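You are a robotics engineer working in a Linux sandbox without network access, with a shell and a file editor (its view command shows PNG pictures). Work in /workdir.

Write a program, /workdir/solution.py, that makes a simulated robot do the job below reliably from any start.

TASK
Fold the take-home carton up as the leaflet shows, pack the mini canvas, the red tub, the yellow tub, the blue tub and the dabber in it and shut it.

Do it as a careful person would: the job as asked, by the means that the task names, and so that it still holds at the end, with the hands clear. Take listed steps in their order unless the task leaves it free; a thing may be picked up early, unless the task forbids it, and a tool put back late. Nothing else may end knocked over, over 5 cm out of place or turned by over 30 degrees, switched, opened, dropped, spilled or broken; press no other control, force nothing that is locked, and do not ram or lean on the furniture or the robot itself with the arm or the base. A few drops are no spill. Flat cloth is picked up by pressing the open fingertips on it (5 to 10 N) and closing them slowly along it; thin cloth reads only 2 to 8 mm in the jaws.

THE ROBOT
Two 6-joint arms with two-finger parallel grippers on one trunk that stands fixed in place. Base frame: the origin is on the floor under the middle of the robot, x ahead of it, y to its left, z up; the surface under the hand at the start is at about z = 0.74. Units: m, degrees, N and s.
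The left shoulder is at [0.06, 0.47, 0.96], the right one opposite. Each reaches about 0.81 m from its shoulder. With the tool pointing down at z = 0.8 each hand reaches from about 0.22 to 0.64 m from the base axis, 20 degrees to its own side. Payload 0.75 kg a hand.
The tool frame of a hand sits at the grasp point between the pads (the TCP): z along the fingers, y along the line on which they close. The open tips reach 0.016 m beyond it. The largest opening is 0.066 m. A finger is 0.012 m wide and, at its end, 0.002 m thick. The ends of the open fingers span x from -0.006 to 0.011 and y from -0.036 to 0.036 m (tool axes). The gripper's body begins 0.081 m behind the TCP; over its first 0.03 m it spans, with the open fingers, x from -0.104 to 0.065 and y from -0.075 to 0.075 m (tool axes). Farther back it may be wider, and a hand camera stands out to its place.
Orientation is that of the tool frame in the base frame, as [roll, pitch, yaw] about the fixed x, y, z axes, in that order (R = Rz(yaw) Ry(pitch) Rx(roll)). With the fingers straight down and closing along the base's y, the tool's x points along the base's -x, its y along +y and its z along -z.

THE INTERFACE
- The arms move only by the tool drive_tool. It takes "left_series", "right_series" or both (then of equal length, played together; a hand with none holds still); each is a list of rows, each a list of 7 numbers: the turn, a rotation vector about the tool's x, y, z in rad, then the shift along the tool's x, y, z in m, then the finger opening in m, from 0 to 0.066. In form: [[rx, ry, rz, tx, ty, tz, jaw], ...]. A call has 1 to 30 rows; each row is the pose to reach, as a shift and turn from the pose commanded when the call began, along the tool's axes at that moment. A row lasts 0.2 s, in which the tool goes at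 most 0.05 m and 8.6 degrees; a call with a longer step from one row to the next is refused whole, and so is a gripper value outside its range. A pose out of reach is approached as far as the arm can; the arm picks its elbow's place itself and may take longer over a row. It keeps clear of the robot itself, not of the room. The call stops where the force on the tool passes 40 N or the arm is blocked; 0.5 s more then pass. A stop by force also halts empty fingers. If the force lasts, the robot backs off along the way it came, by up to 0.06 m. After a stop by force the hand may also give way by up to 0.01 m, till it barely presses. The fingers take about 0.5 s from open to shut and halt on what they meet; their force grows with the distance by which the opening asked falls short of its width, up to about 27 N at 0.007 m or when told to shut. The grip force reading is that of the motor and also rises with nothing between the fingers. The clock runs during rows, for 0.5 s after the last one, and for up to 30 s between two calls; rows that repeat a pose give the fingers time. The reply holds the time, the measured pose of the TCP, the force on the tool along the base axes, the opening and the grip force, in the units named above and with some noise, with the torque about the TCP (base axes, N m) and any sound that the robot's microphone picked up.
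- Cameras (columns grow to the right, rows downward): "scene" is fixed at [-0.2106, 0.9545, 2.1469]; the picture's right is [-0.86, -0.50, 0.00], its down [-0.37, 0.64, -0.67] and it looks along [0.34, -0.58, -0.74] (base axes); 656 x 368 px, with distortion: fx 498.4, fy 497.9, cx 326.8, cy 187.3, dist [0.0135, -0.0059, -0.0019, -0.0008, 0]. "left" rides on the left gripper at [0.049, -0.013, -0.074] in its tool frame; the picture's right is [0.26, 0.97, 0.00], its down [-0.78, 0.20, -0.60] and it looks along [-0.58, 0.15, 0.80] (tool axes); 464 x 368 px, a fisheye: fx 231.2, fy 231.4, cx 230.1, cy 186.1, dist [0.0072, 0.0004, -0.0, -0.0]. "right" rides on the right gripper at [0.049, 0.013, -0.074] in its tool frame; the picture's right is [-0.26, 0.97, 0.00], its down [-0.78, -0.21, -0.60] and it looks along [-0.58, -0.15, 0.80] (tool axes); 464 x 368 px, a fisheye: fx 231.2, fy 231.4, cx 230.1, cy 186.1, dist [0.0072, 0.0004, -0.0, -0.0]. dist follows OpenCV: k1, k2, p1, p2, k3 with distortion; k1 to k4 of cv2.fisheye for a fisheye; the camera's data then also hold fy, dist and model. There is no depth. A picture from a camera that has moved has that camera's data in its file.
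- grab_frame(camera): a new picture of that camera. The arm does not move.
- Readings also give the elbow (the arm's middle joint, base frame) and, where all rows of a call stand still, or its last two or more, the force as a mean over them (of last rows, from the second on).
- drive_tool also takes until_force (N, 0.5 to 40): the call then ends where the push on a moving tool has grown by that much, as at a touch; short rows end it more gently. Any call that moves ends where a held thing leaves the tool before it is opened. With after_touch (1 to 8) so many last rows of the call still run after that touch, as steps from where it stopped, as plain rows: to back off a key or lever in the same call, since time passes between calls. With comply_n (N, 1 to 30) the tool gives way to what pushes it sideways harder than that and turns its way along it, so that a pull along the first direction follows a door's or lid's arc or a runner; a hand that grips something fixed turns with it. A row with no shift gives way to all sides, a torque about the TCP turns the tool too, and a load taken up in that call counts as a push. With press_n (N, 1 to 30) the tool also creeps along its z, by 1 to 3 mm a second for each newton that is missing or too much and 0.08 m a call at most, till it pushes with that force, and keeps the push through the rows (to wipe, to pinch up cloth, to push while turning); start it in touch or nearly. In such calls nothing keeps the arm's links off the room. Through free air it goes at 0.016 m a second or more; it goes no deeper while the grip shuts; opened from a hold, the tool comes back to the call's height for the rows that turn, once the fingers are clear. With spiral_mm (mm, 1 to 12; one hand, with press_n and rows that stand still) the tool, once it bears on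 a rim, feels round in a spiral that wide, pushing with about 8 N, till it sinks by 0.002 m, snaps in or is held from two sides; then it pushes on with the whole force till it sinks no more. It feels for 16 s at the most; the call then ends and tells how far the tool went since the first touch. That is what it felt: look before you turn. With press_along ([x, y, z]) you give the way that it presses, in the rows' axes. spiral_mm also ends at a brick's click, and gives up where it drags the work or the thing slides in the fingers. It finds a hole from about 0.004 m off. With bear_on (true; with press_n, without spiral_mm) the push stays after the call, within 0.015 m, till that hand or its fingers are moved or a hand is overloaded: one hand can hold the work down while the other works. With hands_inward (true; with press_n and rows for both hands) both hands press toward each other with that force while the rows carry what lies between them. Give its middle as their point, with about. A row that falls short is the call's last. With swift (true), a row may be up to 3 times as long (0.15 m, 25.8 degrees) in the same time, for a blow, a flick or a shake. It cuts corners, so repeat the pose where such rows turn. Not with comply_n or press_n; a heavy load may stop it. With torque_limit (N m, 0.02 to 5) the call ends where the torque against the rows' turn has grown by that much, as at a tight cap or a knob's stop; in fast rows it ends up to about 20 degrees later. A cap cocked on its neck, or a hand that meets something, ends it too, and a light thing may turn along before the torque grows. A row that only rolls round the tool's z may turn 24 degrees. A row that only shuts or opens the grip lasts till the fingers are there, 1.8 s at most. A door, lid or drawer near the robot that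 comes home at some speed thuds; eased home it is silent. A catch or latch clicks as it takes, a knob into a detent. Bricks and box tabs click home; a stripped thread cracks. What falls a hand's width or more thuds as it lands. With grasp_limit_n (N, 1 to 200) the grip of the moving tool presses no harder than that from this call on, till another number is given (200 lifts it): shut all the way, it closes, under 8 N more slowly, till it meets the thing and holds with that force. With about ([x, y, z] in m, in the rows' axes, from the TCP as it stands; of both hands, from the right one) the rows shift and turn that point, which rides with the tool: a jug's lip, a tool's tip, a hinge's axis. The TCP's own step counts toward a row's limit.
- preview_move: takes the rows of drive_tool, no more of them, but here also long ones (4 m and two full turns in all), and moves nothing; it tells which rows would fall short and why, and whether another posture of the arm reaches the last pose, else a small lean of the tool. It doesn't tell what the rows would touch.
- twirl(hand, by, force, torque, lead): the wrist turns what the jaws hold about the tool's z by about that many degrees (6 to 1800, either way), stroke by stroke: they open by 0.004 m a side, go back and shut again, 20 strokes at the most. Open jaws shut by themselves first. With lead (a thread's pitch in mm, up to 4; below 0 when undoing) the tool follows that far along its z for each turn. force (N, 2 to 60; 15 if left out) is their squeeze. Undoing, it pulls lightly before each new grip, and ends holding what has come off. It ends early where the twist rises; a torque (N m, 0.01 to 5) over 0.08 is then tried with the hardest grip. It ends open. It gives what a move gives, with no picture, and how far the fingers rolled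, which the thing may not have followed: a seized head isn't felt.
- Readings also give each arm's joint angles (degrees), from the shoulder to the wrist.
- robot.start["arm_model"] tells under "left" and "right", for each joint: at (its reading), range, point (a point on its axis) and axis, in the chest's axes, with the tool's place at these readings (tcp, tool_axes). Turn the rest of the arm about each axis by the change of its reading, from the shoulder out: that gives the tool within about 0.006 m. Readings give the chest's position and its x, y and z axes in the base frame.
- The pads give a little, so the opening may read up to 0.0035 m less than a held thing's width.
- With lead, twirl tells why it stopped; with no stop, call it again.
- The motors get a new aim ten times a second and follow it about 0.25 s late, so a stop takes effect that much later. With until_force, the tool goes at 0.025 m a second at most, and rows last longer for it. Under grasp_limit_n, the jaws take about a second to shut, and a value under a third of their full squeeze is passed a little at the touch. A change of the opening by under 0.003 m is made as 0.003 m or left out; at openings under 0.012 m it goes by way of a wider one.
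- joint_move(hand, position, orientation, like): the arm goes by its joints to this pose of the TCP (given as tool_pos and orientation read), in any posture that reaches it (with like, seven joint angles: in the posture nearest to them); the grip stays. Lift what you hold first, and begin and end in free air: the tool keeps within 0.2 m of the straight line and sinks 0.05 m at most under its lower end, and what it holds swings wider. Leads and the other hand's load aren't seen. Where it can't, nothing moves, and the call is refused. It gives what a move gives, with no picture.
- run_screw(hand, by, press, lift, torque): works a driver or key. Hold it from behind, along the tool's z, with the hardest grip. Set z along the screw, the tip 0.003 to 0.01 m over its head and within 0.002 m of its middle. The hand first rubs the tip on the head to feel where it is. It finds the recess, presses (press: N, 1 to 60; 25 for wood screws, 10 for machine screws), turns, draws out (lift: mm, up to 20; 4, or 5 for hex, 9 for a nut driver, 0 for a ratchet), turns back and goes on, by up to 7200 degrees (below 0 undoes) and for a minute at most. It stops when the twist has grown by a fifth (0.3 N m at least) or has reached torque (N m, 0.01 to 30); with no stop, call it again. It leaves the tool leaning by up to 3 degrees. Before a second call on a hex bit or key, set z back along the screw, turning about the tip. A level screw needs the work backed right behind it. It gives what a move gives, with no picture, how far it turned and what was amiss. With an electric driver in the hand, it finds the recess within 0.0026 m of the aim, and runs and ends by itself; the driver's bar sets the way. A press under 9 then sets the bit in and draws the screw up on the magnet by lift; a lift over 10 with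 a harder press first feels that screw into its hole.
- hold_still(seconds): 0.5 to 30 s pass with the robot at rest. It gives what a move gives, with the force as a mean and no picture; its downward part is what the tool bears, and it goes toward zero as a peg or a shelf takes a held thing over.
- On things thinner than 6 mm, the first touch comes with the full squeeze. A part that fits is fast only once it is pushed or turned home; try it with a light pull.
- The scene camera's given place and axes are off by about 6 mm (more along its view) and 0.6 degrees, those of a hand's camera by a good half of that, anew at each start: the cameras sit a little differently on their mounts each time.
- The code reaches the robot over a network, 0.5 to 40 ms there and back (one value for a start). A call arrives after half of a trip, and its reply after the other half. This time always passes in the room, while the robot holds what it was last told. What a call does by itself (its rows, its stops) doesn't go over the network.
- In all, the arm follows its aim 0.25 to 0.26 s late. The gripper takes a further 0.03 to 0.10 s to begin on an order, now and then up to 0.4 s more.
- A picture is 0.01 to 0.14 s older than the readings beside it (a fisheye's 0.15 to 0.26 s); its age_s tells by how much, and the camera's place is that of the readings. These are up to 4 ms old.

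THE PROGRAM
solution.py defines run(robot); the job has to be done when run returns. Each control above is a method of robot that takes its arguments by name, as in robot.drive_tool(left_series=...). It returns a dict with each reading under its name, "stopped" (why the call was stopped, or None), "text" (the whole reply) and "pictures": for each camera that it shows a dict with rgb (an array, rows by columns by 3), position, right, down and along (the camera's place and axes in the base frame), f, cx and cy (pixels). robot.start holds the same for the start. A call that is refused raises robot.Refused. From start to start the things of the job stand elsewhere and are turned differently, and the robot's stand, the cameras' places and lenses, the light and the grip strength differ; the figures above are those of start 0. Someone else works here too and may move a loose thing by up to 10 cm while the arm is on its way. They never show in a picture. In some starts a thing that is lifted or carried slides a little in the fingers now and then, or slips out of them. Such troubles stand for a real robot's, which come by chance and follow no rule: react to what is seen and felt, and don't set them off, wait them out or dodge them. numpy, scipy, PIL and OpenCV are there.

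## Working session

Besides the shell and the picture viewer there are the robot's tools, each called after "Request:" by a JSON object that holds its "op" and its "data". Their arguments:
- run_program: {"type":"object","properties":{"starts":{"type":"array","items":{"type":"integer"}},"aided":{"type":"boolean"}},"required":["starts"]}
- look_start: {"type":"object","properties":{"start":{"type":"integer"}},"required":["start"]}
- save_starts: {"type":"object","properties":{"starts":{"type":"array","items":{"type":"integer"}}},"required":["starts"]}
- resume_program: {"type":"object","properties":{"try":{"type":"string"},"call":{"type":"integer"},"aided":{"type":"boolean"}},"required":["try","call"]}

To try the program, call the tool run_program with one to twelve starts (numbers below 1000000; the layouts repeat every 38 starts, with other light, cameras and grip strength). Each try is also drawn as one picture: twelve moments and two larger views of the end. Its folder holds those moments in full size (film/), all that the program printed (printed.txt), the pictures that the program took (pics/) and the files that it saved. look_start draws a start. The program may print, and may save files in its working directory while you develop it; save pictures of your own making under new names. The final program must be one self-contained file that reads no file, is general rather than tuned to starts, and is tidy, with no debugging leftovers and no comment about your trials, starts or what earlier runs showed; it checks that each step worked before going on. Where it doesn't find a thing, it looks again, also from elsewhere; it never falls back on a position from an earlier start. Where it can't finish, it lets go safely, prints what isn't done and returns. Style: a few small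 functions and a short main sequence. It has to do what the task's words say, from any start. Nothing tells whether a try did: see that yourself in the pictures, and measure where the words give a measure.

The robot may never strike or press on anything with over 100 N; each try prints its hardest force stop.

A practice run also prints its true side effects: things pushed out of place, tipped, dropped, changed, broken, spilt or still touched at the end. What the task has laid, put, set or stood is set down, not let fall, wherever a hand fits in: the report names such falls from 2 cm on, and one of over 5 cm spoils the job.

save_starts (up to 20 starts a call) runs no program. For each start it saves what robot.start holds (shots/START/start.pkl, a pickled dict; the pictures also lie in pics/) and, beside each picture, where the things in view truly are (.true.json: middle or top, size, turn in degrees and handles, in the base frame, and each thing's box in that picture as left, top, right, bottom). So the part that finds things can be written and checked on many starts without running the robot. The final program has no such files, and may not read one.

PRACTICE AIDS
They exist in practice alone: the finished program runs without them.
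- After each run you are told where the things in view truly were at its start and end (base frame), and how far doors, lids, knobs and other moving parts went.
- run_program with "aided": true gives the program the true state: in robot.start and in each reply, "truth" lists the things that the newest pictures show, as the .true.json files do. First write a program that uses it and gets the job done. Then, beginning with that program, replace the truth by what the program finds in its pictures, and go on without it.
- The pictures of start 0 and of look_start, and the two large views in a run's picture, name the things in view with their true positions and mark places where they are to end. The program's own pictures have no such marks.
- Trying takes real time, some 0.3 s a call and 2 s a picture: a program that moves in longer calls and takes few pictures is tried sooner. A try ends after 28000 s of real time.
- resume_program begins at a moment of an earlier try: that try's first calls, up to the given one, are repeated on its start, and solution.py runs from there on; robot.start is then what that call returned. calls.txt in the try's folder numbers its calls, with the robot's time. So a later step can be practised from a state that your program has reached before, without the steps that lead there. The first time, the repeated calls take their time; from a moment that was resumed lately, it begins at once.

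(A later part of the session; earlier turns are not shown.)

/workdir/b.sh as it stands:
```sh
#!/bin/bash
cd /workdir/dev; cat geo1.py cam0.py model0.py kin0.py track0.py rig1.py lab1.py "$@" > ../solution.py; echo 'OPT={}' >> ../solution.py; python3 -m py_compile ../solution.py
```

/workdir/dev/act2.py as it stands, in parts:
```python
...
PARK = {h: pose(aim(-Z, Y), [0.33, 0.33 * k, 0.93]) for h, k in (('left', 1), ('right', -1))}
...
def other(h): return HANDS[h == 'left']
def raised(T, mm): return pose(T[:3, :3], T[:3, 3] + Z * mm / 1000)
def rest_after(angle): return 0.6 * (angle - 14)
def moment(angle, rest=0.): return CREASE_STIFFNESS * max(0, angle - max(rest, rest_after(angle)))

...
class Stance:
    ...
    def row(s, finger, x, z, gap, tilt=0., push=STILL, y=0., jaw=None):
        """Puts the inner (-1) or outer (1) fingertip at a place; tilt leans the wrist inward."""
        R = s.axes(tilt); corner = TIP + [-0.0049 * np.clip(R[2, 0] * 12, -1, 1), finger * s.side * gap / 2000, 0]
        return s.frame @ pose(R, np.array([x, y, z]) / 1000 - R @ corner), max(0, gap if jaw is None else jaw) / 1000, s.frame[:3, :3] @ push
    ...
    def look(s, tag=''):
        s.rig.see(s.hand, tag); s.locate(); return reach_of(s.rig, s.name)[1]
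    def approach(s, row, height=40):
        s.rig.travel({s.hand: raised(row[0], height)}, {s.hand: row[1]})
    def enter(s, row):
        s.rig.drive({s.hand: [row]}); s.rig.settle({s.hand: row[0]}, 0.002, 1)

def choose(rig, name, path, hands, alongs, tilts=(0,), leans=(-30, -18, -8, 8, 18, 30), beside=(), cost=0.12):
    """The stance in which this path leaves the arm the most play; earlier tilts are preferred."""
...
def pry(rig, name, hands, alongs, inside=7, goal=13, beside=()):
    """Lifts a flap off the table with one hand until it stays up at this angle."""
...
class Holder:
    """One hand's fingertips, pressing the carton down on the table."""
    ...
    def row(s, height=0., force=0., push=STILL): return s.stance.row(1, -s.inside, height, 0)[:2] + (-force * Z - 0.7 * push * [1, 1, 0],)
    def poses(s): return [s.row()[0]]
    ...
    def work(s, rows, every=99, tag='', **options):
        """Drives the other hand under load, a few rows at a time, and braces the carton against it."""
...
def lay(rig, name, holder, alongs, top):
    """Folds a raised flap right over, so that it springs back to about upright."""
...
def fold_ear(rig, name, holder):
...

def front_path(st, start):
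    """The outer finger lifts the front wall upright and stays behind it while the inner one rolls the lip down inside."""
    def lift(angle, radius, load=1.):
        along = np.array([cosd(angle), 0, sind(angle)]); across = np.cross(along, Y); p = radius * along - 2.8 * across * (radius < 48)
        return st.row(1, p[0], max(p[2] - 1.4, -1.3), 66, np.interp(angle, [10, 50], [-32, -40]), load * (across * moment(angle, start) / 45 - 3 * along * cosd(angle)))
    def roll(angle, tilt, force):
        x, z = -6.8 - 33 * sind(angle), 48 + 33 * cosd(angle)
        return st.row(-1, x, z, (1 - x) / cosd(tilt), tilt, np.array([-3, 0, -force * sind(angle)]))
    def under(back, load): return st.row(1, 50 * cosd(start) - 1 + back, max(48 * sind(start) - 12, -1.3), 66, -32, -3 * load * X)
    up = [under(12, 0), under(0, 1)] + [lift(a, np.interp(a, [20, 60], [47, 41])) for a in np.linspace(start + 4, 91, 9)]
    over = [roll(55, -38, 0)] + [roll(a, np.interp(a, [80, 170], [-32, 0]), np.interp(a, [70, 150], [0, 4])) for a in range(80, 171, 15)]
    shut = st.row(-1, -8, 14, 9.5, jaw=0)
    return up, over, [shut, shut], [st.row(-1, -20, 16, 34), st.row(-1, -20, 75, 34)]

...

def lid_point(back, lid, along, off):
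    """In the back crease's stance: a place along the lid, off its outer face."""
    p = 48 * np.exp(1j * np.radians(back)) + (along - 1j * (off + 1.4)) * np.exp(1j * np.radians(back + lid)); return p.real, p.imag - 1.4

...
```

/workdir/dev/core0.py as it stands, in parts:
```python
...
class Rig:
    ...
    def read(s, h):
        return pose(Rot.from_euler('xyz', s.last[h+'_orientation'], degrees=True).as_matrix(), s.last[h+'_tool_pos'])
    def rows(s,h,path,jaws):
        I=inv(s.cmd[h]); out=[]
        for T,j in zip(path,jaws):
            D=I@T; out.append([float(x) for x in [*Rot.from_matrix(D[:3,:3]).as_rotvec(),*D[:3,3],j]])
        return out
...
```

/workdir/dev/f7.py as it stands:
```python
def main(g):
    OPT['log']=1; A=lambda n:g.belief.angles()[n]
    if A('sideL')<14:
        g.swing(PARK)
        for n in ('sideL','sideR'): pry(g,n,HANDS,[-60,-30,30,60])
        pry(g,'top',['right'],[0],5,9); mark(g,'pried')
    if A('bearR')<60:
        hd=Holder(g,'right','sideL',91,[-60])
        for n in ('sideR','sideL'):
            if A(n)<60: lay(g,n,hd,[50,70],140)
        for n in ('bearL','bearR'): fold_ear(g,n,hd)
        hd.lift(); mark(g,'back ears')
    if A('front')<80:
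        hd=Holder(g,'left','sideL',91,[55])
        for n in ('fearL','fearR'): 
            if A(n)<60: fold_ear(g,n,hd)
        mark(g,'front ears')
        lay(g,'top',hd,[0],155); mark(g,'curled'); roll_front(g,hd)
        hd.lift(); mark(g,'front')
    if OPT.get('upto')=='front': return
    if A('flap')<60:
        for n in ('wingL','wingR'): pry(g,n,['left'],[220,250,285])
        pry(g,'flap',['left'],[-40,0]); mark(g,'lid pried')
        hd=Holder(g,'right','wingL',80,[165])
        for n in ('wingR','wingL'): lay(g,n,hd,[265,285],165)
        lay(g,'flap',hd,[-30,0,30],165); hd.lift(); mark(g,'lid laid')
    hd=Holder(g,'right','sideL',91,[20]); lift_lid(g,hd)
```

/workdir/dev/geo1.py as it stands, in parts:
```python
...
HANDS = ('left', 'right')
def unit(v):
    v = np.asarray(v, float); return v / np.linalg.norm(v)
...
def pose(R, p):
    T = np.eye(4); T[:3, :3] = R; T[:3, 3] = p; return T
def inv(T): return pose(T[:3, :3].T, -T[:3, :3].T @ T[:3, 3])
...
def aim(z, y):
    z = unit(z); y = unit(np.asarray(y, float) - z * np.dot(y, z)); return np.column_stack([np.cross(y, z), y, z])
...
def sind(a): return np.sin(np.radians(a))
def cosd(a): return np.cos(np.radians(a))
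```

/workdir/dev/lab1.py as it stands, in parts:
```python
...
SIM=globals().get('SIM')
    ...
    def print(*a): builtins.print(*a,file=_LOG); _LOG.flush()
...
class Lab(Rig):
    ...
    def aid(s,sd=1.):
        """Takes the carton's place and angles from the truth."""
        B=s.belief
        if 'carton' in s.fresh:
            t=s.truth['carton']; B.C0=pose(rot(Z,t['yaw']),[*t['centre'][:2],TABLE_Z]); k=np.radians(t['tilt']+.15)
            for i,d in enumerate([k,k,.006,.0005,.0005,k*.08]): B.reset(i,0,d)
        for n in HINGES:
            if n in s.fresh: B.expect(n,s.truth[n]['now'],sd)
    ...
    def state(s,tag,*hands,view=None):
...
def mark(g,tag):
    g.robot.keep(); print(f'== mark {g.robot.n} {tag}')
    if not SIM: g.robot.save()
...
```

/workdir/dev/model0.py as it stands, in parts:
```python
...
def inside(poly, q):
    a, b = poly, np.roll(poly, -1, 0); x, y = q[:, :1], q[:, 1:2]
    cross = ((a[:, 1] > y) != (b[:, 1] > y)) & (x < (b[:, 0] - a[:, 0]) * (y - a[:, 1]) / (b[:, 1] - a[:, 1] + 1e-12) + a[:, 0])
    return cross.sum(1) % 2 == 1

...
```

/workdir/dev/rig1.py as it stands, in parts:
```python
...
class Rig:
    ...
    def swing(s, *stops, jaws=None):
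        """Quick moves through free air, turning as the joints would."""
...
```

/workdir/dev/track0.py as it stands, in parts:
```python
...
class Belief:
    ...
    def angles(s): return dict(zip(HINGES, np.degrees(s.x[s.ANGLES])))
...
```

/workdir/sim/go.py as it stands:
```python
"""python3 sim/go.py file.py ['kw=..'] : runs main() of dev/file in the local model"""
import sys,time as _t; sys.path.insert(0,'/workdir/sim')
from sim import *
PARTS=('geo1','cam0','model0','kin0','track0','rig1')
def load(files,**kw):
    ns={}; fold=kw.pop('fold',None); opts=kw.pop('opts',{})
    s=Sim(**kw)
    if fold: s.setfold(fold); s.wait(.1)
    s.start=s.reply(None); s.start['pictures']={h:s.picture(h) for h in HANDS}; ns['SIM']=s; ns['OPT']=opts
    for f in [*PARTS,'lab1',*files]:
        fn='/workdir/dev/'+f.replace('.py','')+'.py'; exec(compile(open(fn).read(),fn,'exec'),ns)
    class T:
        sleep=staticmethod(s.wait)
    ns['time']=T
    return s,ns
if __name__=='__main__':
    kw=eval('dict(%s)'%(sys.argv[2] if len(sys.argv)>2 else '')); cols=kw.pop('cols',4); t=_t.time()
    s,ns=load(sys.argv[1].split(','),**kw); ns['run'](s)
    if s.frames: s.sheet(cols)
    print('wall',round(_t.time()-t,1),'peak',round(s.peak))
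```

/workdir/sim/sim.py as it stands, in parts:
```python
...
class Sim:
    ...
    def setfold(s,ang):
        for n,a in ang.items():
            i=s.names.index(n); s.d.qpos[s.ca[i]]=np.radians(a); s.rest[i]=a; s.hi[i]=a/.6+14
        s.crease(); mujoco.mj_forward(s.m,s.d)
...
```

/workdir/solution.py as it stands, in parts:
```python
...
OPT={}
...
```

View /workdir/scratch/a.png

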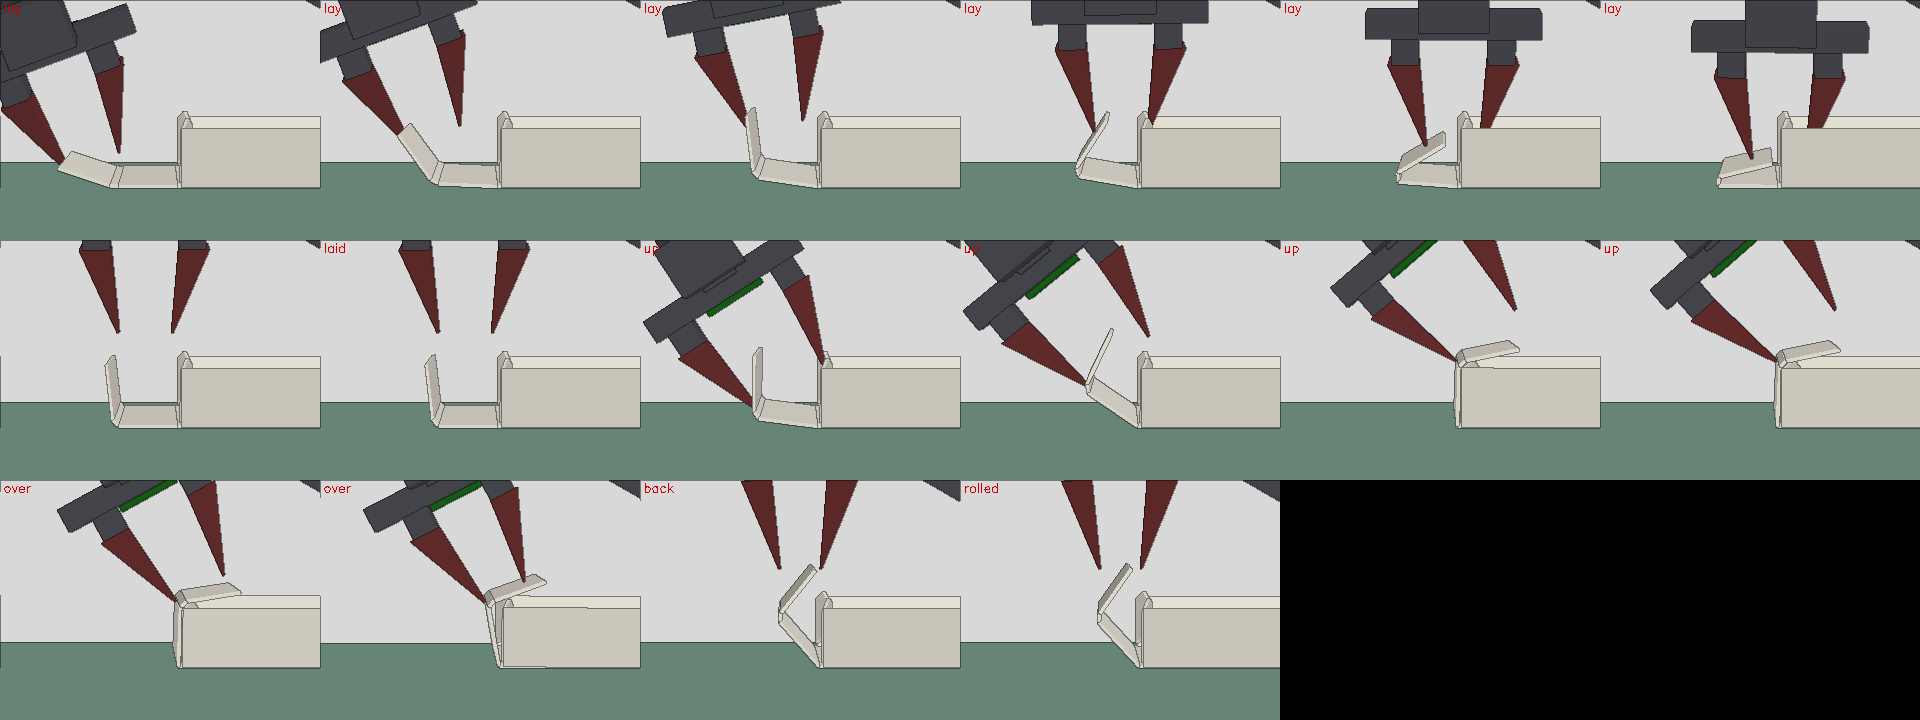

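```bash
cd /workdir && python3 - <<'E'
s=open('dev/act2.py').read()
a=s.index('def front_path'); b=s.index('def lid_point')
s=s[:a]+'''def hoist_path(st, start, top=66):
    """The outer finger lifts the front wall by the elbow of its curled lip, and lets it spring back."""
    def at(angle, load=1., back=0.):
        along = np.array([cosd(angle), 0, sind(angle)]); p = 50 * along + back * X
        return st.row(1, p[0], max(p[2] - 3, -1.3), 66, -32, load * (np.cross(along, Y) * moment(angle, start) / 48 - 2 * along))
    rest = rest_after(top)
    return [at(start, 0, 10), at(start)] + [at(a) for a in np.linspace(start, top, 7)] + [at((top + rest) / 2, .4), at(rest, 0, 12)]

def roll_path(st, start):
    """The outer finger pushes the front wall upright and stays behind it while the inner one rolls the lip down inside."""
    def lift(angle, load=1., back=0.):
        along = np.array([cosd(angle), 0, sind(angle)]); across = np.cross(along, Y)
        p = 48 * along - 1.4 * across - 15 * (along if angle > 45 else unit([1, 0, 1]))
        return st.row(1, p[0] + back, p[2] - 1.4, 66, -40, load * across * moment(angle, start) / np.interp(angle, [40, 50], [48, 33]))
    def roll(angle):
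        radius, tilt = np.interp(angle, [90, 170], [33, 25]), np.interp(angle, [60, 80, 170], [-40, -31, 0])
        x, z = -6.8 - radius * sind(angle), 48 + radius * cosd(angle)
        return st.row(-1, x, z, (2 - x) / cosd(tilt), tilt, np.array([np.interp(angle, [90, 170], [-4, -8]), 0, np.interp(angle, [70, 140], [0, -6])]))
    shut = st.row(-1, -8, 23, 9.5, push=-9 * X, jaw=0)
    return ([lift(start, 0, 10)] + [lift(a) for a in np.linspace(start, 90, 7)], [roll(a) for a in (60, 80, 95, 110, 125, 140, 155, 170)],
            [shut, shut], [st.row(-1, -18, 25, 30), st.row(-1, -18, 75, 30)])

def roll_front(rig, holder):
    slope = lambda: rig.belief.angles()['front']
    st = choose(rig, 'front', lambda s: hoist_path(s, 0) + sum(roll_path(s, 30), []), [other(holder.hand)], [0], leans=(-18, -8, 0, 8), beside=holder.poses())
    st.approach(hoist_path(st, slope())[0]); st.look('front'); rows = hoist_path(st, slope()); st.enter(rows[0])
    holder.work(rows[1:], tag='hoist'); st.look('hoisted')
    up, over, pinch, back = roll_path(st, slope())
    holder.work(up, tag='up') and holder.work(over, 4, 'over') and holder.work(pinch, tag='pinch', grasp_limit_n=16)
    holder.work(back, tag='back'); st.look('rolled')
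    rig.state('rolled', st.hand) #dev

'''+s[b:]
open('dev/act2.py','w').write(s)
s=open('dev/f7.py').read()
s=s.replace("        lay(g,'top',hd,[0],155); mark(g,'curled'); roll_front(g,hd)\n","        if A('top')<30: lay(g,'top',hd,[0],155); mark(g,'curled')\n        roll_front(g,hd)\n")
open('dev/f7.py','w').write(s)
E
python3 sim/go.py act2,f7 "C=(.40,-.07,0),off=1,edge=.24,cols=6,opts=dict(upto='front',every=3,view=dict(az=0,el=3,at=(0,-110,50),width=.28)),fold=dict(top=48,inner=35,sideL=77,sideR=77,fearL=98,fearR=98,bearL=98,bearR=98)" | cut -c1-230 | grep -v '^ see' | grep -v '^ *$'
```

```text
 stance sideL left along 55 lean 30 tilt 0 side -1 score 10.3
== mark 3 front ears
 stance front right along 0 lean 0 tilt 0 side -1 score 14.4
#8 hoist t=7.6 | r [-2 -118  25] e[-2 -0 -1] F[0 -2 -8] gap 66.3/1 | hold 28 | front=7 top=48 inner=35 sideL=77 fearL=98 bearL=98 sideR=77 fearR=98 bearR=98 | [0.4, -0.07, 0.742] 0 0
       r:m>top[1,3,0] 
#10 hoist t=8.7 | r [-2 -107  51] e[-1 -2 -0] F[-1 -4 -6] gap 66.3/1 | hold 28 | front=40 | [0.4, -0.07, 0.741] 0 0
       r:m>top[2,5,-2] 
#12 hoist t=9.8 | r [-1 -101  59] e[-1 1 4] F[-2 -3 5] gap 66.2/1 | hold 27 | front=50 top=50 | [0.4, -0.07, 0.741] 0 0
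       r:m>top[2,4,-2] 
#14 hoist t=10.5 | r [ 2 -123  40] e[2 0 -3] F[-0 -0 5] gap 66.0/0 | hold 27 | front=28 top=48 | [0.4, -0.07, 0.741] 0 0
#17 up t=12.0 | r [-1 -99 40] e[-1 0 -1] F[0 0 -7] gap 66.1/0 | hold 26 | front=38 | [0.4, -0.07, 0.741] 0 0
       r:m>front[1,1,0] 
#19 up t=13.1 | r [-1 -84 52] e[-1 -0 -0] F[-0 -3 -8] gap 66.4/1 | hold 26 | front=68 | [0.4, -0.07, 0.742] 0 0
       r:m>front[0,3,3] 
#21 up t=14.0 | r [-1 -75 55] e[-1 -2 -0] F[-5 -9 1] gap 66.5/2 | hold 26 | front=86 top=46 fearL=100 fearR=100 | [0.4, -0.07, 0.742] 0 0
       r:m>front[1,5,3] 
#23 over t=15.3 | r [-0 -77 42] e[-0 1 4] F[-6 -10 13] gap 45.9/1 | hold 26 | front=91 top=51 inner=42 sideL=84 sideR=84 | [0.4, -0.07, 0.742] 0 0
       r:p>inner[1,1,-2] r:m>front[0,4,-5] front>fearL[0,1,0] front>fearR[0,1,0] inner>fearL[-1,0,-2] inner>fearR[1,0,-2] 
#25 over t=16.4 | r [1 -84 32] e[1 1 6] F[-6 -12 19] gap 28.2/4 | hold 26 | top=72 inner=60 sideL=88 fearL=94 sideR=88 fearR=94 | [0.4, -0.07, 0.741] 0 0
       r:p>inner[1,0,-5] r:m>front[1,9,-9] front>fearL[-1,2,0] front>fearR[1,2,0] top>fearL[-1,1,-2] top>fearR[1,1,-2] inner>fearL[-1,-1,-2] inner>fearR[1,-1,-2] 
#27 over t=17.3 | r [1 -91 30] e[1 2 4] F[-6 -13 20] gap 15.5/9 | hold 26 | top=86 inner=77 | [0.4, -0.07, 0.742] 0 0
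       r:p>inner[1,-4,-4] r:m>front[1,14,-11] front>fearL[-1,2,0] front>fearR[1,2,0] top>fearL[-1,0,-3] top>fearR[1,0,-3] 
   !! None ['sound: a click']
#29 pinch t=18.2 | r [1 -94 30] e[1 -0 4] F[-1 -9 6] gap 9.0/16 | hold 26 | top=91 inner=90 sideL=90 fearL=90 sideR=90 fearR=90 | [0.4, -0.07, 0.742] 0 0
       r:p>inner[0,-11,-2] r:m>front[0,21,-4] front>fearL[1,2,0] front>fearR[-1,2,0] inner>fearL[0,-2,0] inner>fearR[0,-2,0] 
#31 back t=19.3 | r [-0 -93 78] e[-0 0 0] F[1 1 -6] gap 30.0/0 | hold 25 | | [0.4, -0.07, 0.742] 0 0
       top>fearL[0,0,-1] top>fearR[0,0,-1] 
#32 rolled t=19.6 | r [-0 -93 78] e[-0 0 0] F[1 1 -6] gap 30.0/0 | | [0.4, -0.07, 0.741] 0 0
       l:p>base[2,-3,-11] l:m>base[2,-3,-13] top>fearL[0,0,-1] top>fearR[0,0,-1] 
== mark 33 front
== mark 33 end
wall 16.0 peak 29
```

```bash
cd /workdir && python3 - <<'E'
s=open('sim/sim.py').read()
s=s.replace("s.hi[i]=a/.6+14","s.hi[i]=a/.6+14; s.rest[i]=min(a,46) if a==90 else a")
open('sim/sim.py','w').write(s)
E
python3 sim/go.py act2,f7 "C=(.40,-.07,0),off=1,edge=.24,cols=8,opts=dict(view=dict(az=20,el=15,at=(0,180,70),width=.55)),fold=dict(front=90,top=90,inner=90,sideL=89,sideR=89,fearL=90.1,fearR=90.1,bearL=98,bearR=98)" | cut -c1-230 | grep -v '^ see' | grep -v '^ *$' | sed 's/top>fear[^ ]* *//g'| grep -v '^ *$'
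```

```text
 stance wingL left along 220 lean 0 tilt 0 side -1 score 14.2
#6 pried t=8.4 | l [-113 223  16] e[-2 2 0] F[3 -4 -8] gap 59.2/0 | front=90 top=90 inner=90 sideL=90 fearL=90 bearL=98 wingL=8 sideR=90 fearR=90 bearR=98 | [0.401, -0.071, 0.742] 0 0
#10 pried t=14.7 | l [-115 221  15] e[-2 2 -0] F[3 -4 -8] gap 58.3/0 | wingL=22 | [0.403, -0.072, 0.742] -1 0
 stance wingR left along 250 lean 0 tilt 0 side 1 score 14.5
#17 pried t=23.6 | l [112 245 17] e[-1 -4 3] F[-3 2 2] gap 59.2/0 | wingR=6 | [0.402, -0.072, 0.742] 0 0
#22 pried t=30.8 | l [113 249 15] e[0 -1 1] F[-3 2 2] gap 58.6/0 | wingR=20 | [0.399, -0.073, 0.742] 0 0
 stance flap left along 0 lean 0 tilt 0 side 1 score 14.2
#29 pried t=39.9 | l [-2 352 15] e[-2 -0 1] F[5 -2 -8] gap 57.3/0 | flap=8 | [0.399, -0.077, 0.742] 0 0
#34 pried t=46.9 | l [-2 354 14] e[-1 1 0] F[5 -3 -8] gap 56.6/0 | flap=20 | [0.399, -0.082, 0.742] 0 0
== mark 34 lid pried
 stance wingL right along 165 lean -30 tilt 0 side -1 score 8.6
 stance wingR left along 285 lean -8 tilt -10 side -1 score 11.4
#42 lay t=55.5 | l [87 281 22] e[-2 1 -2] F[8 -2 -6] gap 45.4/1 | hold 27 | wingR=50 | [0.4, -0.081, 0.742] 0 0
       l:m>wingR[-3,0,-1] 
#44 lay t=57.0 | l [65 281 28] e[0 2 -2] F[11 -3 -8] gap 45.7/3 | hold 26 | wingR=95 | [0.401, -0.081, 0.742] 1 0
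       l:m>wingR[-6,0,1] 
#46 lay t=58.5 | l [48 280 21] e[4 2 2] F[10 -2 0] gap 45.6/2 | hold 25 | wingR=134 | [0.401, -0.08, 0.742] 1 0
       l:m>wingR[-4,-1,-6] 
#48 lay t=59.4 | l [40 280 10] e[1 2 -0] F[3 2 13] gap 45.3/1 | hold 24 | wingR=165 | [0.401, -0.08, 0.742] 1 0
       l:m>wingR[-2,-2,-8] 
#50 t=60.7 | l [68 278 63] e[0 0 0] F[1 -1 -6] gap 45.0/0 | hold 24 | wingR=91 | [0.401, -0.08, 0.742] 1 0
#51 laid t=60.9 | l [66 279 62] e[0 0 0] F[1 -1 -6] gap 45.0/0 | | [0.401, -0.08, 0.742] 1 0
       r:p>lid[1,2,-8] r:m>lid[1,2,-10] 
 stance wingL left along 265 lean 8 tilt 0 side 1 score 9.7
#56 lay t=65.1 | l [-90 261 20] e[-0 1 -1] F[-4 -1 -8] gap 45.4/2 | hold 24 | wingL=49 | [0.401, -0.08, 0.742] 1 0
       l:p>wingL[3,0,-1] 
#58 lay t=66.6 | l [-61 261 31] e[1 1 0] F[-9 4 8] gap 45.6/2 | hold 25 | wingL=98 | [0.401, -0.08, 0.742] 1 0
       l:p>wingL[5,0,-2] 
#60 lay t=68.1 | l [-40 261 19] e[0 1 0] F[-7 4 14] gap 45.4/2 | hold 24 | wingL=145 | [0.401, -0.08, 0.742] 1 0
       l:p>wingL[3,0,-7] 
#62 lay t=69.0 | l [-35 261  9] e[1 1 -1] F[-5 5 15] gap 45.1/0 | hold 22 | wingL=166 | [0.402, -0.08, 0.742] 1 0
       l:p>wingL[1,-1,-8] 
#64 t=70.1 | l [-65 261 63] e[-0 0 -0] F[5 -5 -9] gap 45.0/0 | hold 21 | wingL=91 | [0.402, -0.08, 0.742] 1 0
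#65 laid t=70.3 | l [-65 261 63] e[-0 0 -0] F[5 -5 -9] gap 45.0/0 | | [0.402, -0.08, 0.742] 1 0
       r:p>lid[2,2,-10] r:m>lid[2,2,-11] 
 stance flap left along 30 lean 8 tilt -20 side 1 score 12.7
#70 lay t=75.2 | l [22 327 25] e[-3 -1 -1] F[-0 3 -7] gap 45.4/2 | hold 20 | flap=50 | [0.402, -0.08, 0.742] 1 0
       l:p>flap[1,-4,-1] 
#72 lay t=76.7 | l [22 304 26] e[-3 1 -3] F[-5 8 5] gap 45.7/3 | hold 20 | flap=96 | [0.402, -0.08, 0.742] 1 0
       l:p>flap[1,-6,-1] 
#74 lay t=78.2 | l [23 286 17] e[-3 3 -1] F[-6 9 12] gap 45.6/2 | hold 20 | flap=142 | [0.402, -0.08, 0.742] 1 0
       l:p>flap[2,-5,-6] 
#76 lay t=79.1 | l [23 281  8] e[-3 2 -1] F[-7 8 14] gap 45.5/2 | hold 20 | flap=166 | [0.402, -0.08, 0.742] 1 0
       l:p>flap[3,-4,-8] 
#78 t=80.2 | l [26 306 61] e[-0 0 -0] F[5 -4 -7] gap 45.0/0 | hold 20 | flap=91 | [0.402, -0.08, 0.742] 1 0
#79 laid t=80.5 | l [26 306 62] e[-0 1 -0] F[5 -4 -7] gap 45.0/0 | | [0.402, -0.08, 0.742] 1 0
       r:p>lid[1,2,-11] r:m>lid[1,2,-11] 
== mark 80 lid laid
 stance sideL right along 20 lean -30 tilt 0 side 1 score 3.4
 stance back left along -20 lean 0 tilt 0 side 1 score 14.7
#88 lift t=95.2 | l [-20 301 121] e[-1 -1 -0] F[1 -1 -7] gap 30.0/0 | hold 25 | lid=8 flap=80 | [0.402, -0.08, 0.741] 1 0
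#89 lifted t=95.4 | l [-21 301 121] e[-1 -1 -0] F[1 -1 -7] gap 30.0/0 | | [0.402, -0.08, 0.741] 1 0
       r:p>base[1,1,-10] r:m>base[1,1,-10] 
== mark 89 end
wall 34.2 peak 28
```

```bash
cd /workdir && cat > dev/f7.py <<'E'
def probe(g):
    a=g.arm['right']
    for x in (.30,.27,.25,.23,.21):
        for z in (.76,.80):
            T=pose(aim(-Z,X),[x,-.15,z]); rows=[inv(a.command)@P for P in (raised(T,160),T)]
            r=g.robot.preview_move(right_series=[[*map(float,Rot.from_matrix(D[:3,:3]).as_rotvec()),*map(float,D[:3,3]),.066] for D in rows]); print(x,z,r['text'][:200].replace('\n',' / '))
def main(g):
    OPT['log']=1; A=lambda n:g.belief.angles()[n]
    def need(n,lo):
        g.aid(); assert A(n)>lo,(n,A(n))
    if A('sideL')<10:
        g.swing(PARK)
        if not SIM and abs(g.belief.C0[0,3]-.418)<.002: probe(g)
        for n in ('sideL','sideR'): assert pry(g,n,HANDS,[-60,-30,30,60])
        assert pry(g,'top',['right'],[0],5,9); mark(g,'pried')
    if A('bearR')<60:
        hd=Holder(g,'right','sideL',91,[-60])
        for n in ('sideR','sideL'):
            if A(n)<60: lay(g,n,hd,[50,70],140); need(n,65); mark(g,n)
        for n in ('bearL','bearR'): fold_ear(g,n,hd); need(n,75); mark(g,n)
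        hd.lift(); mark(g,'back ears')
    if A('front')<80:
        hd=Holder(g,'left','sideL',91,[55])
        for n in ('fearL','fearR'): 
            if A(n)<60: fold_ear(g,n,hd); need(n,75); mark(g,n)
        if A('top')<30: lay(g,'top',hd,[0],155); mark(g,'curled')
        roll_front(g,hd)
        hd.lift(); mark(g,'front'); need('front',80)
    if OPT.get('upto')=='front': return
    if A('flap')<60:
        for n in ('wingL','wingR'): assert pry(g,n,['left'],[220,250,285])
        assert pry(g,'flap',['left'],[-40,0]); mark(g,'lid pried')
        hd=Holder(g,'right','wingL',80,[165])
        for n in ('wingR','wingL'): lay(g,n,hd,[265,285],165)
        lay(g,'flap',hd,[-30,0,30],165); hd.lift(); mark(g,'lid laid')
E
./b.sh act2.py f7.py
```

```text
(no output)
```

Request:
{"op": "run_program", "data": {"starts": [15,11,18,19], "aided": true}}

```text
start 15: the program ran to its end; ended at 53 s after 44 calls; force stops 0; side effects: none; picture: runs/023_start15/film.png
truly, at the start (base frame, m): take-home carton middle [0.418, -0.075, 0.741], turned 2.0 degrees; mini canvas middle [0.511, -0.337, 0.754], turned -70.0 degrees; take-home carton inside top [0.418, -0.073, 0.743], turned 2.0 degrees; red tub middle [0.462, 0.522, 0.756], turned 165.0 degrees; yellow tub middle [0.444, 0.453, 0.756], turned -155.0 degrees; blue tub middle [0.426, 0.383, 0.756], turned -115.0 degrees; dabber middle [0.401, -0.372, 0.754], turned 20.0 degrees; take-home carton left side middle [0.303, -0.08, 0.741], turned to 0.0 degrees (shut 90.0, open 0.0); take-home carton left front ear middle [0.308, -0.202, 0.741], turned to -0.0 degrees (shut 90.0, open 0.0); take-home carton left back ear middle [0.298, 0.04, 0.741], turned to 0.0 degrees (shut 90.0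, open 0.0); take-home carton front wall middle [0.423, -0.196, 0.741], turned to -0.0 degrees (shut 90.0, open 0.0); take-home carton back wall middle [0.413, 0.046, 0.741], turned to -0.0 degrees (shut 90.0, open 0.0); take-home carton wall top middle [0.424, -0.223, 0.741], turned to -0.0 degrees (shut 90.0, open 0.0); take-home carton inner wall middle [0.425, -0.25, 0.741], turned to 0.0 degrees (shut 90.0, open 0.0); take-home carton right side middle [0.534, -0.07, 0.741], turned to 0.0 degrees (shut 90.0, open 0.0); take-home carton lid flap middle [0.404, 0.272, 0.741], turned to 0.0 degrees (shut 90.0, open 0.0)
truly, at the end (base frame, m): take-home carton middle [0.4, -0.079, 0.742], turned -1.0 degrees; mini canvas middle [0.511, -0.337, 0.754], turned -70.0 degrees; take-home carton inside top [0.4, -0.077, 0.743], turned -1.0 degrees; red tub middle [0.462, 0.522, 0.756], turned 165.0 degrees; yellow tub middle [0.444, 0.453, 0.756], turned -155.0 degrees; blue tub middle [0.426, 0.383, 0.756], turned -115.0 degrees; dabber middle [0.401, -0.372, 0.754], turned 20.0 degrees; take-home carton right side middle [0.516, -0.081, 0.742], turned to 0.3 degrees (shut 90.0, open 0.0); take-home carton right front ear middle [0.514, -0.203, 0.742], turned to 0.0 degrees (shut 90.0, open 0.0); take-home carton right back ear middle [0.518, 0.039, 0.742], turned to 0.0 degrees (shut 90.0, open 0.0); take-home carton front wall middle [0.399, -0.2, 0.742], turned to 0.1 degrees (shut 90.0, open 0.0); take-home carton wall top middle [0.398, -0.227, 0.742], turned to -0.0 degrees (shut 90.0, open 0.0); take-home carton back wall middle [0.402, 0.042, 0.741], turned to -0.0 degrees (shut 90.0, open 0.0); take-home carton inner wall middle [0.398, -0.254, 0.742], turned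 to -0.0 degrees (shut 90.0, open 0.0); take-home carton lid flap middle [0.406, 0.268, 0.742], turned to 0.0 degrees (shut 90.0, open 0.0); take-home carton left side middle [0.286, -0.077, 0.749], turned to 19.3 degrees (shut 90.0, open 0.0)
truly, parts that move: take-home carton left side turns from 90 (shut) to 0 (open) degrees: 0 at the start, 0 to 19.3 on the way, 19.3 at the end; take-home carton left front ear turns from 90 (shut) to 0 (open) degrees: -0 at the start, -0 to -0 on the way, 0 at the end; take-home carton left back ear turns from 90 (shut) to 0 (open) degrees: 0 at the start, 0 to 0 on the way, 0 at the end; take-home carton front wall turns from 90 (shut) to 0 (open) degrees: -0 at the start, -0 to 0.1 on the way, 0.1 at the end; take-home carton back wall turns from 90 (shut) to 0 (open) degrees: -0 at the start, -0 to -0 on the way, -0 at the end; take-home carton wall top turns from 90 (shut) to 0 (open) degrees: -0 at the start, -0 to -0 on the way, -0 at the end; take-home carton inner wall turns from 90 (shut) to 0 (open) degrees: 0 at the start, 0 to 0 on the way, -0 at the end; take-home carton right side turns from 90 (shut) to 0 (open) degrees: 0 at the start, 0 to 0.5 on the way, 0.3 at the end

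start 11: the program ran to its end; ended at 53 s after 34 calls; force stops 0; side effects: none; picture: runs/023_start11/film.png
truly, at the start (base frame, m): take-home carton middle [0.391, -0.121, 0.741], turned 0.0 degrees; mini canvas middle [0.353, -0.409, 0.754], turned 57.0 degrees; take-home carton inside top [0.391, -0.119, 0.743], turned 0.0 degrees; red tub middle [0.39, 0.338, 0.756], turned -98.0 degrees; yellow tub middle [0.461, 0.328, 0.756], turned -58.0 degrees; blue tub middle [0.533, 0.318, 0.756], turned -18.0 degrees; dabber middle [0.446, -0.477, 0.754], turned 147.0 degrees; take-home carton left lid wing middle [0.284, 0.118, 0.741], turned to 0.0 degrees (shut 90.0, open 0.0); take-home carton lid middle [0.39, 0.115, 0.741], turned to 0.0 degrees (shut 90.0, open 0.0); take-home carton lid flap middle [0.389, 0.226, 0.741], turned to 0.0 degrees (shut 90.0, open 0.0); take-home carton left back ear middle [0.275, -0.001, 0.741], turned to 0.0 degrees (shut 90.0, open 0.0); take-home carton back wall middle [0.39, 0.0, 0.741], turned to -0.0 degrees (shut 90.0, open 0.0); take-home carton right lid wing middle [0.495, 0.119, 0.741], turned to 0.0 degrees (shut 90.0, open 0.0); take-home carton left side middle [0.276, -0.122, 0.741], turned to 0.0 degrees (shut 90.0, open 0.0); take-home carton left front ear middle [0.277, -0.244, 0.741], turned to -0.0 degrees (shut 90.0, open 0.0); take-home carton front wall middle [0.392, -0.242, 0.741], turned to -0.0 degrees (shut 90.0, open 0.0)
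truly, at the end (base frame, m): take-home carton middle [0.391, -0.115, 0.741], turned -2.0 degrees; mini canvas middle [0.353, -0.409, 0.754], turned 57.0 degrees; take-home carton inside top [0.391, -0.113, 0.743], turned -2.0 degrees; red tub middle [0.39, 0.338, 0.756], turned -98.0 degrees; yellow tub middle [0.461, 0.328, 0.756], turned -58.0 degrees; blue tub middle [0.533, 0.318, 0.756], turned -18.0 degrees; dabber middle [0.446, -0.477, 0.754], turned 147.0 degrees; take-home carton right side middle [0.507, -0.118, 0.742], turned to 0.0 degrees (shut 90.0, open 0.0); take-home carton right front ear middle [0.503, -0.241, 0.742], turned to 0.0 degrees (shut 90.0, open 0.0); take-home carton front wall middle [0.387, -0.235, 0.742], turned to 0.0 degrees (shut 90.0, open 0.0); take-home carton wall top middle [0.386, -0.263, 0.742], turned to -0.0 degrees (shut 90.0, open 0.0); take-home carton inner wall middle [0.385, -0.29, 0.742], turned to -0.0 degrees (shut 90.0, open 0.0); take-home carton right back ear middle [0.511, 0.002, 0.742], turned to 0.0 degrees (shut 90.0, open 0.0); take-home carton back wall middle [0.395, 0.006, 0.742], turned to 0.0 degrees (shut 90.0, open 0.0); carton leaflet middle [0.732, -0.121, 0.873], turned -98.0 degrees; take-home carton lid flap middle [0.403, 0.232, 0.741], turned to 0.0 degrees (shut 90.0, open 0.0)
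truly, parts that move: take-home carton left lid wing turns from 90 (shut) to 0 (open) degrees: 0 at the start, 0 to 0 on the way, 0 at the end; take-home carton lid turns from 90 (shut) to 0 (open) degrees: 0 at the start, 0 to 0 on the way, 0 at the end; take-home carton lid flap turns from 90 (shut) to 0 (open) degrees: 0 at the start, 0 to 0 on the way, 0 at the end; take-home carton left back ear turns from 90 (shut) to 0 (open) degrees: 0 at the start, 0 to 0 on the way, 0 at the end; take-home carton back wall turns from 90 (shut) to 0 (open) degrees: -0 at the start, -0 to -0 on the way, 0 at the end; take-home carton right lid wing turns from 90 (shut) to 0 (open) degrees: 0 at the start, 0 to 0 on the way, 0 at the end; take-home carton left side turns from 90 (shut) to 0 (open) degrees: 0 at the start, 0 to 20.6 on the way, 20.6 at the end; take-home carton left front ear turns from 90 (shut) to 0 (open) degrees: -0 at the start, -0 to -0 on the way, 0 at the end

start 18: the program ran to its end; ended at 46 s after 29 calls; force stops 0; side effects: none; picture: runs/023_start18/film.png
truly, at the start (base frame, m): take-home carton middle [0.378, -0.072, 0.741], turned 6.0 degrees; mini canvas middle [0.502, -0.435, 0.754], turned -124.0 degrees; take-home carton inside top [0.378, -0.07, 0.743], turned 6.0 degrees; red tub middle [0.416, 0.445, 0.756], turned -112.0 degrees; yellow tub middle [0.483, 0.418, 0.756], turned -72.0 degrees; blue tub middle [0.549, 0.391, 0.756], turned -32.0 degrees; dabber middle [0.41, -0.366, 0.754], turned -34.0 degrees; take-home carton left side middle [0.263, -0.084, 0.741], turned to -0.0 degrees (shut 90.0, open 0.0); take-home carton lid middle [0.354, 0.163, 0.741], turned to -0.0 degrees (shut 90.0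, open 0.0); take-home carton left lid wing middle [0.248, 0.155, 0.741], turned to 0.0 degrees (shut 90.0, open 0.0); take-home carton back wall middle [0.366, 0.048, 0.741], turned to -0.0 degrees (shut 90.0, open 0.0); take-home carton left back ear middle [0.251, 0.036, 0.741], turned to 0.0 degrees (shut 90.0, open 0.0); take-home carton lid flap middle [0.342, 0.274, 0.741], turned to 0.0 degrees (shut 90.0, open 0.0); take-home carton left front ear middle [0.276, -0.206, 0.741], turned to -0.0 degrees (shut 90.0, open 0.0); take-home carton right lid wing middle [0.458, 0.178, 0.741], turned to 0.0 degrees (shut 90.0, open 0.0); take-home carton front wall middle [0.391, -0.192, 0.741], turned to -0.0 degrees (shut 90.0, open 0.0)
truly, at the end (base frame, m): take-home carton middle [0.376, -0.07, 0.742], turned 5.0 degrees; mini canvas middle [0.502, -0.435, 0.754], turned -124.0 degrees; take-home carton inside top [0.376, -0.069, 0.743], turned 5.0 degrees; red tub middle [0.416, 0.445, 0.756], turned -112.0 degrees; yellow tub middle [0.483, 0.418, 0.756], turned -72.0 degrees; blue tub middle [0.549, 0.391, 0.756], turned -32.0 degrees; dabber middle [0.41, -0.366, 0.754], turned -34.0 degrees; take-home carton right side middle [0.491, -0.06, 0.742], turned to 0.0 degrees (shut 90.0, open 0.0); take-home carton right front ear middle [0.502, -0.182, 0.742], turned to 0.0 degrees (shut 90.0, open 0.0); take-home carton front wall middle [0.387, -0.191, 0.742], turned to 0.0 degrees (shut 90.0, open 0.0); take-home carton wall top middle [0.389, -0.218, 0.742], turned to -0.0 degrees (shut 90.0, open 0.0); take-home carton inner wall middle [0.392, -0.245, 0.742], turned to -0.0 degrees (shut 90.0, open 0.0); take-home carton right back ear middle [0.48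, 0.06, 0.742], turned to 0.0 degrees (shut 90.0, open 0.0); take-home carton lid flap middle [0.344, 0.275, 0.742], turned to 0.0 degrees (shut 90.0, open 0.0); take-home carton back wall middle [0.365, 0.05, 0.742], turned to -0.0 degrees (shut 90.0, open 0.0); take-home carton left side middle [0.262, -0.081, 0.75], turned to 21.1 degrees (shut 90.0, open 0.0)
truly, parts that move: take-home carton left side turns from 90 (shut) to 0 (open) degrees: -0 at the start, -0 to 21.1 on the way, 21.1 at the end; take-home carton lid turns from 90 (shut) to 0 (open) degrees: -0 at the start, -0 to -0 on the way, -0 at the end; take-home carton left lid wing turns from 90 (shut) to 0 (open) degrees: 0 at the start, 0 to 0 on the way, 0 at the end; take-home carton back wall turns from 90 (shut) to 0 (open) degrees: -0 at the start, -0 to -0 on the way, -0 at the end; take-home carton left back ear turns from 90 (shut) to 0 (open) degrees: 0 at the start, 0 to 0 on the way, 0 at the end; take-home carton lid flap turns from 90 (shut) to 0 (open) degrees: 0 at the start, 0 to 0 on the way, 0 at the end; take-home carton left front ear turns from 90 (shut) to 0 (open) degrees: -0 at the start, -0 to -0 on the way, 0 at the end; take-home carton right lid wing turns from 90 (shut) to 0 (open) degrees: 0 at the start, 0 to 0 on the way, 0 at the end

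start 19: the program ran to its end; ended at 63 s after 43 calls; force stops 1, the hardest at 40 N; side effects: th box is still touched; picture: runs/023_start19/film.png
truly, at the start (base frame, m): take-home carton middle [0.436, -0.06, 0.741], turned -1.0 degrees; mini canvas middle [0.614, -0.393, 0.754], turned -74.0 degrees; take-home carton inside top [0.436, -0.059, 0.743], turned -1.0 degrees; red tub middle [0.341, 0.364, 0.756], turned -64.0 degrees; yellow tub middle [0.406, 0.395, 0.756], turned -24.0 degrees; blue tub middle [0.471, 0.427, 0.756], turned 16.0 degrees; dabber middle [0.502, -0.42, 0.754], turned 16.0 degrees; take-home carton left side middle [0.32, -0.059, 0.741], turned to 0.0 degrees (shut 90.0, open 0.0); take-home carton left front ear middle [0.319, -0.182, 0.741], turned to -0.0 degrees (shut 90.0, open 0.0); take-home carton front wall middle [0.434, -0.181, 0.741], turned to -0.0 degrees (shut 90.0, open 0.0); take-home carton left back ear middle [0.322, 0.061, 0.741], turned to 0.0 degrees (shut 90.0, open 0.0); take-home carton left lid wing middle [0.333, 0.18, 0.741], turned to 0.0 degrees (shut 90.0, open 0.0); take-home carton wall top middle [0.434, -0.209, 0.741], turned to -0.0 degrees (shut 90.0, open 0.0); take-home carton back wall middle [0.437, 0.06, 0.741], turned to -0.0 degrees (shut 90.0, open 0.0); take-home carton inner wall middle [0.434, -0.236, 0.741], turned to 0.0 degrees (shut 90.0, open 0.0); take-home carton lid middle [0.439, 0.176, 0.741], turned to 0.0 degrees (shut 90.0, open 0.0)
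truly, at the end (base frame, m): take-home carton middle [0.438, -0.057, 0.742], turned -2.0 degrees; mini canvas middle [0.614, -0.393, 0.754], turned -74.0 degrees; take-home carton inside top [0.438, -0.055, 0.743], turned -2.0 degrees; red tub middle [0.341, 0.364, 0.756], turned -64.0 degrees; yellow tub middle [0.406, 0.395, 0.756], turned -24.0 degrees; blue tub middle [0.471, 0.427, 0.756], turned 16.0 degrees; dabber middle [0.502, -0.42, 0.754], turned 16.0 degrees; take-home carton right front ear middle [0.549, -0.183, 0.742], turned to 0.0 degrees (shut 90.0, open 0.0); take-home carton right side middle [0.553, -0.061, 0.742], turned to 0.7 degrees (shut 90.0, open 0.0); take-home carton front wall middle [0.433, -0.177, 0.742], turned to 0.0 degrees (shut 90.0, open 0.0); take-home carton wall top middle [0.432, -0.205, 0.742], turned to -0.0 degrees (shut 90.0, open 0.0); take-home carton inner wall middle [0.431, -0.232, 0.742], turned to -0.0 degrees (shut 90.0, open 0.0); take-home carton right back ear middle [0.557, 0.059, 0.742], turned to 0.0 degrees (shut 90.0, open 0.0); take-home carton back wall middle [0.442, 0.064, 0.742], turned to 0.0 degrees (shut 90.0, open 0.0); take-home carton left front ear middle [0.32, -0.175, 0.751], turned to 0.0 degrees (shut 90.0, open 0.0); take-home carton left side middle [0.324, -0.053, 0.751], turned to 22.3 degrees (shut 90.0, open 0.0)
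truly, parts that move: take-home carton left side turns from 90 (shut) to 0 (open) degrees: 0 at the start, 0 to 22.3 on the way, 22.3 at the end; take-home carton left front ear turns from 90 (shut) to 0 (open) degrees: -0 at the start, -0 to -0 on the way, 0 at the end; take-home carton front wall turns from 90 (shut) to 0 (open) degrees: -0 at the start, -0 to -0 on the way, 0 at the end; take-home carton left back ear turns from 90 (shut) to 0 (open) degrees: 0 at the start, 0 to 0 on the way, 0 at the end; take-home carton left lid wing turns from 90 (shut) to 0 (open) degrees: 0 at the start, 0 to 0 on the way, 0 at the end; take-home carton wall top turns from 90 (shut) to 0 (open) degrees: -0 at the start, -0 to -0 on the way, -0 at the end; take-home carton back wall turns from 90 (shut) to 0 (open) degrees: -0 at the start, -0 to -0 on the way, 0 at the end; take-home carton inner wall turns from 90 (shut) to 0 (open) degrees: 0 at the start, 0 to 0 on the way, -0 at the end
```

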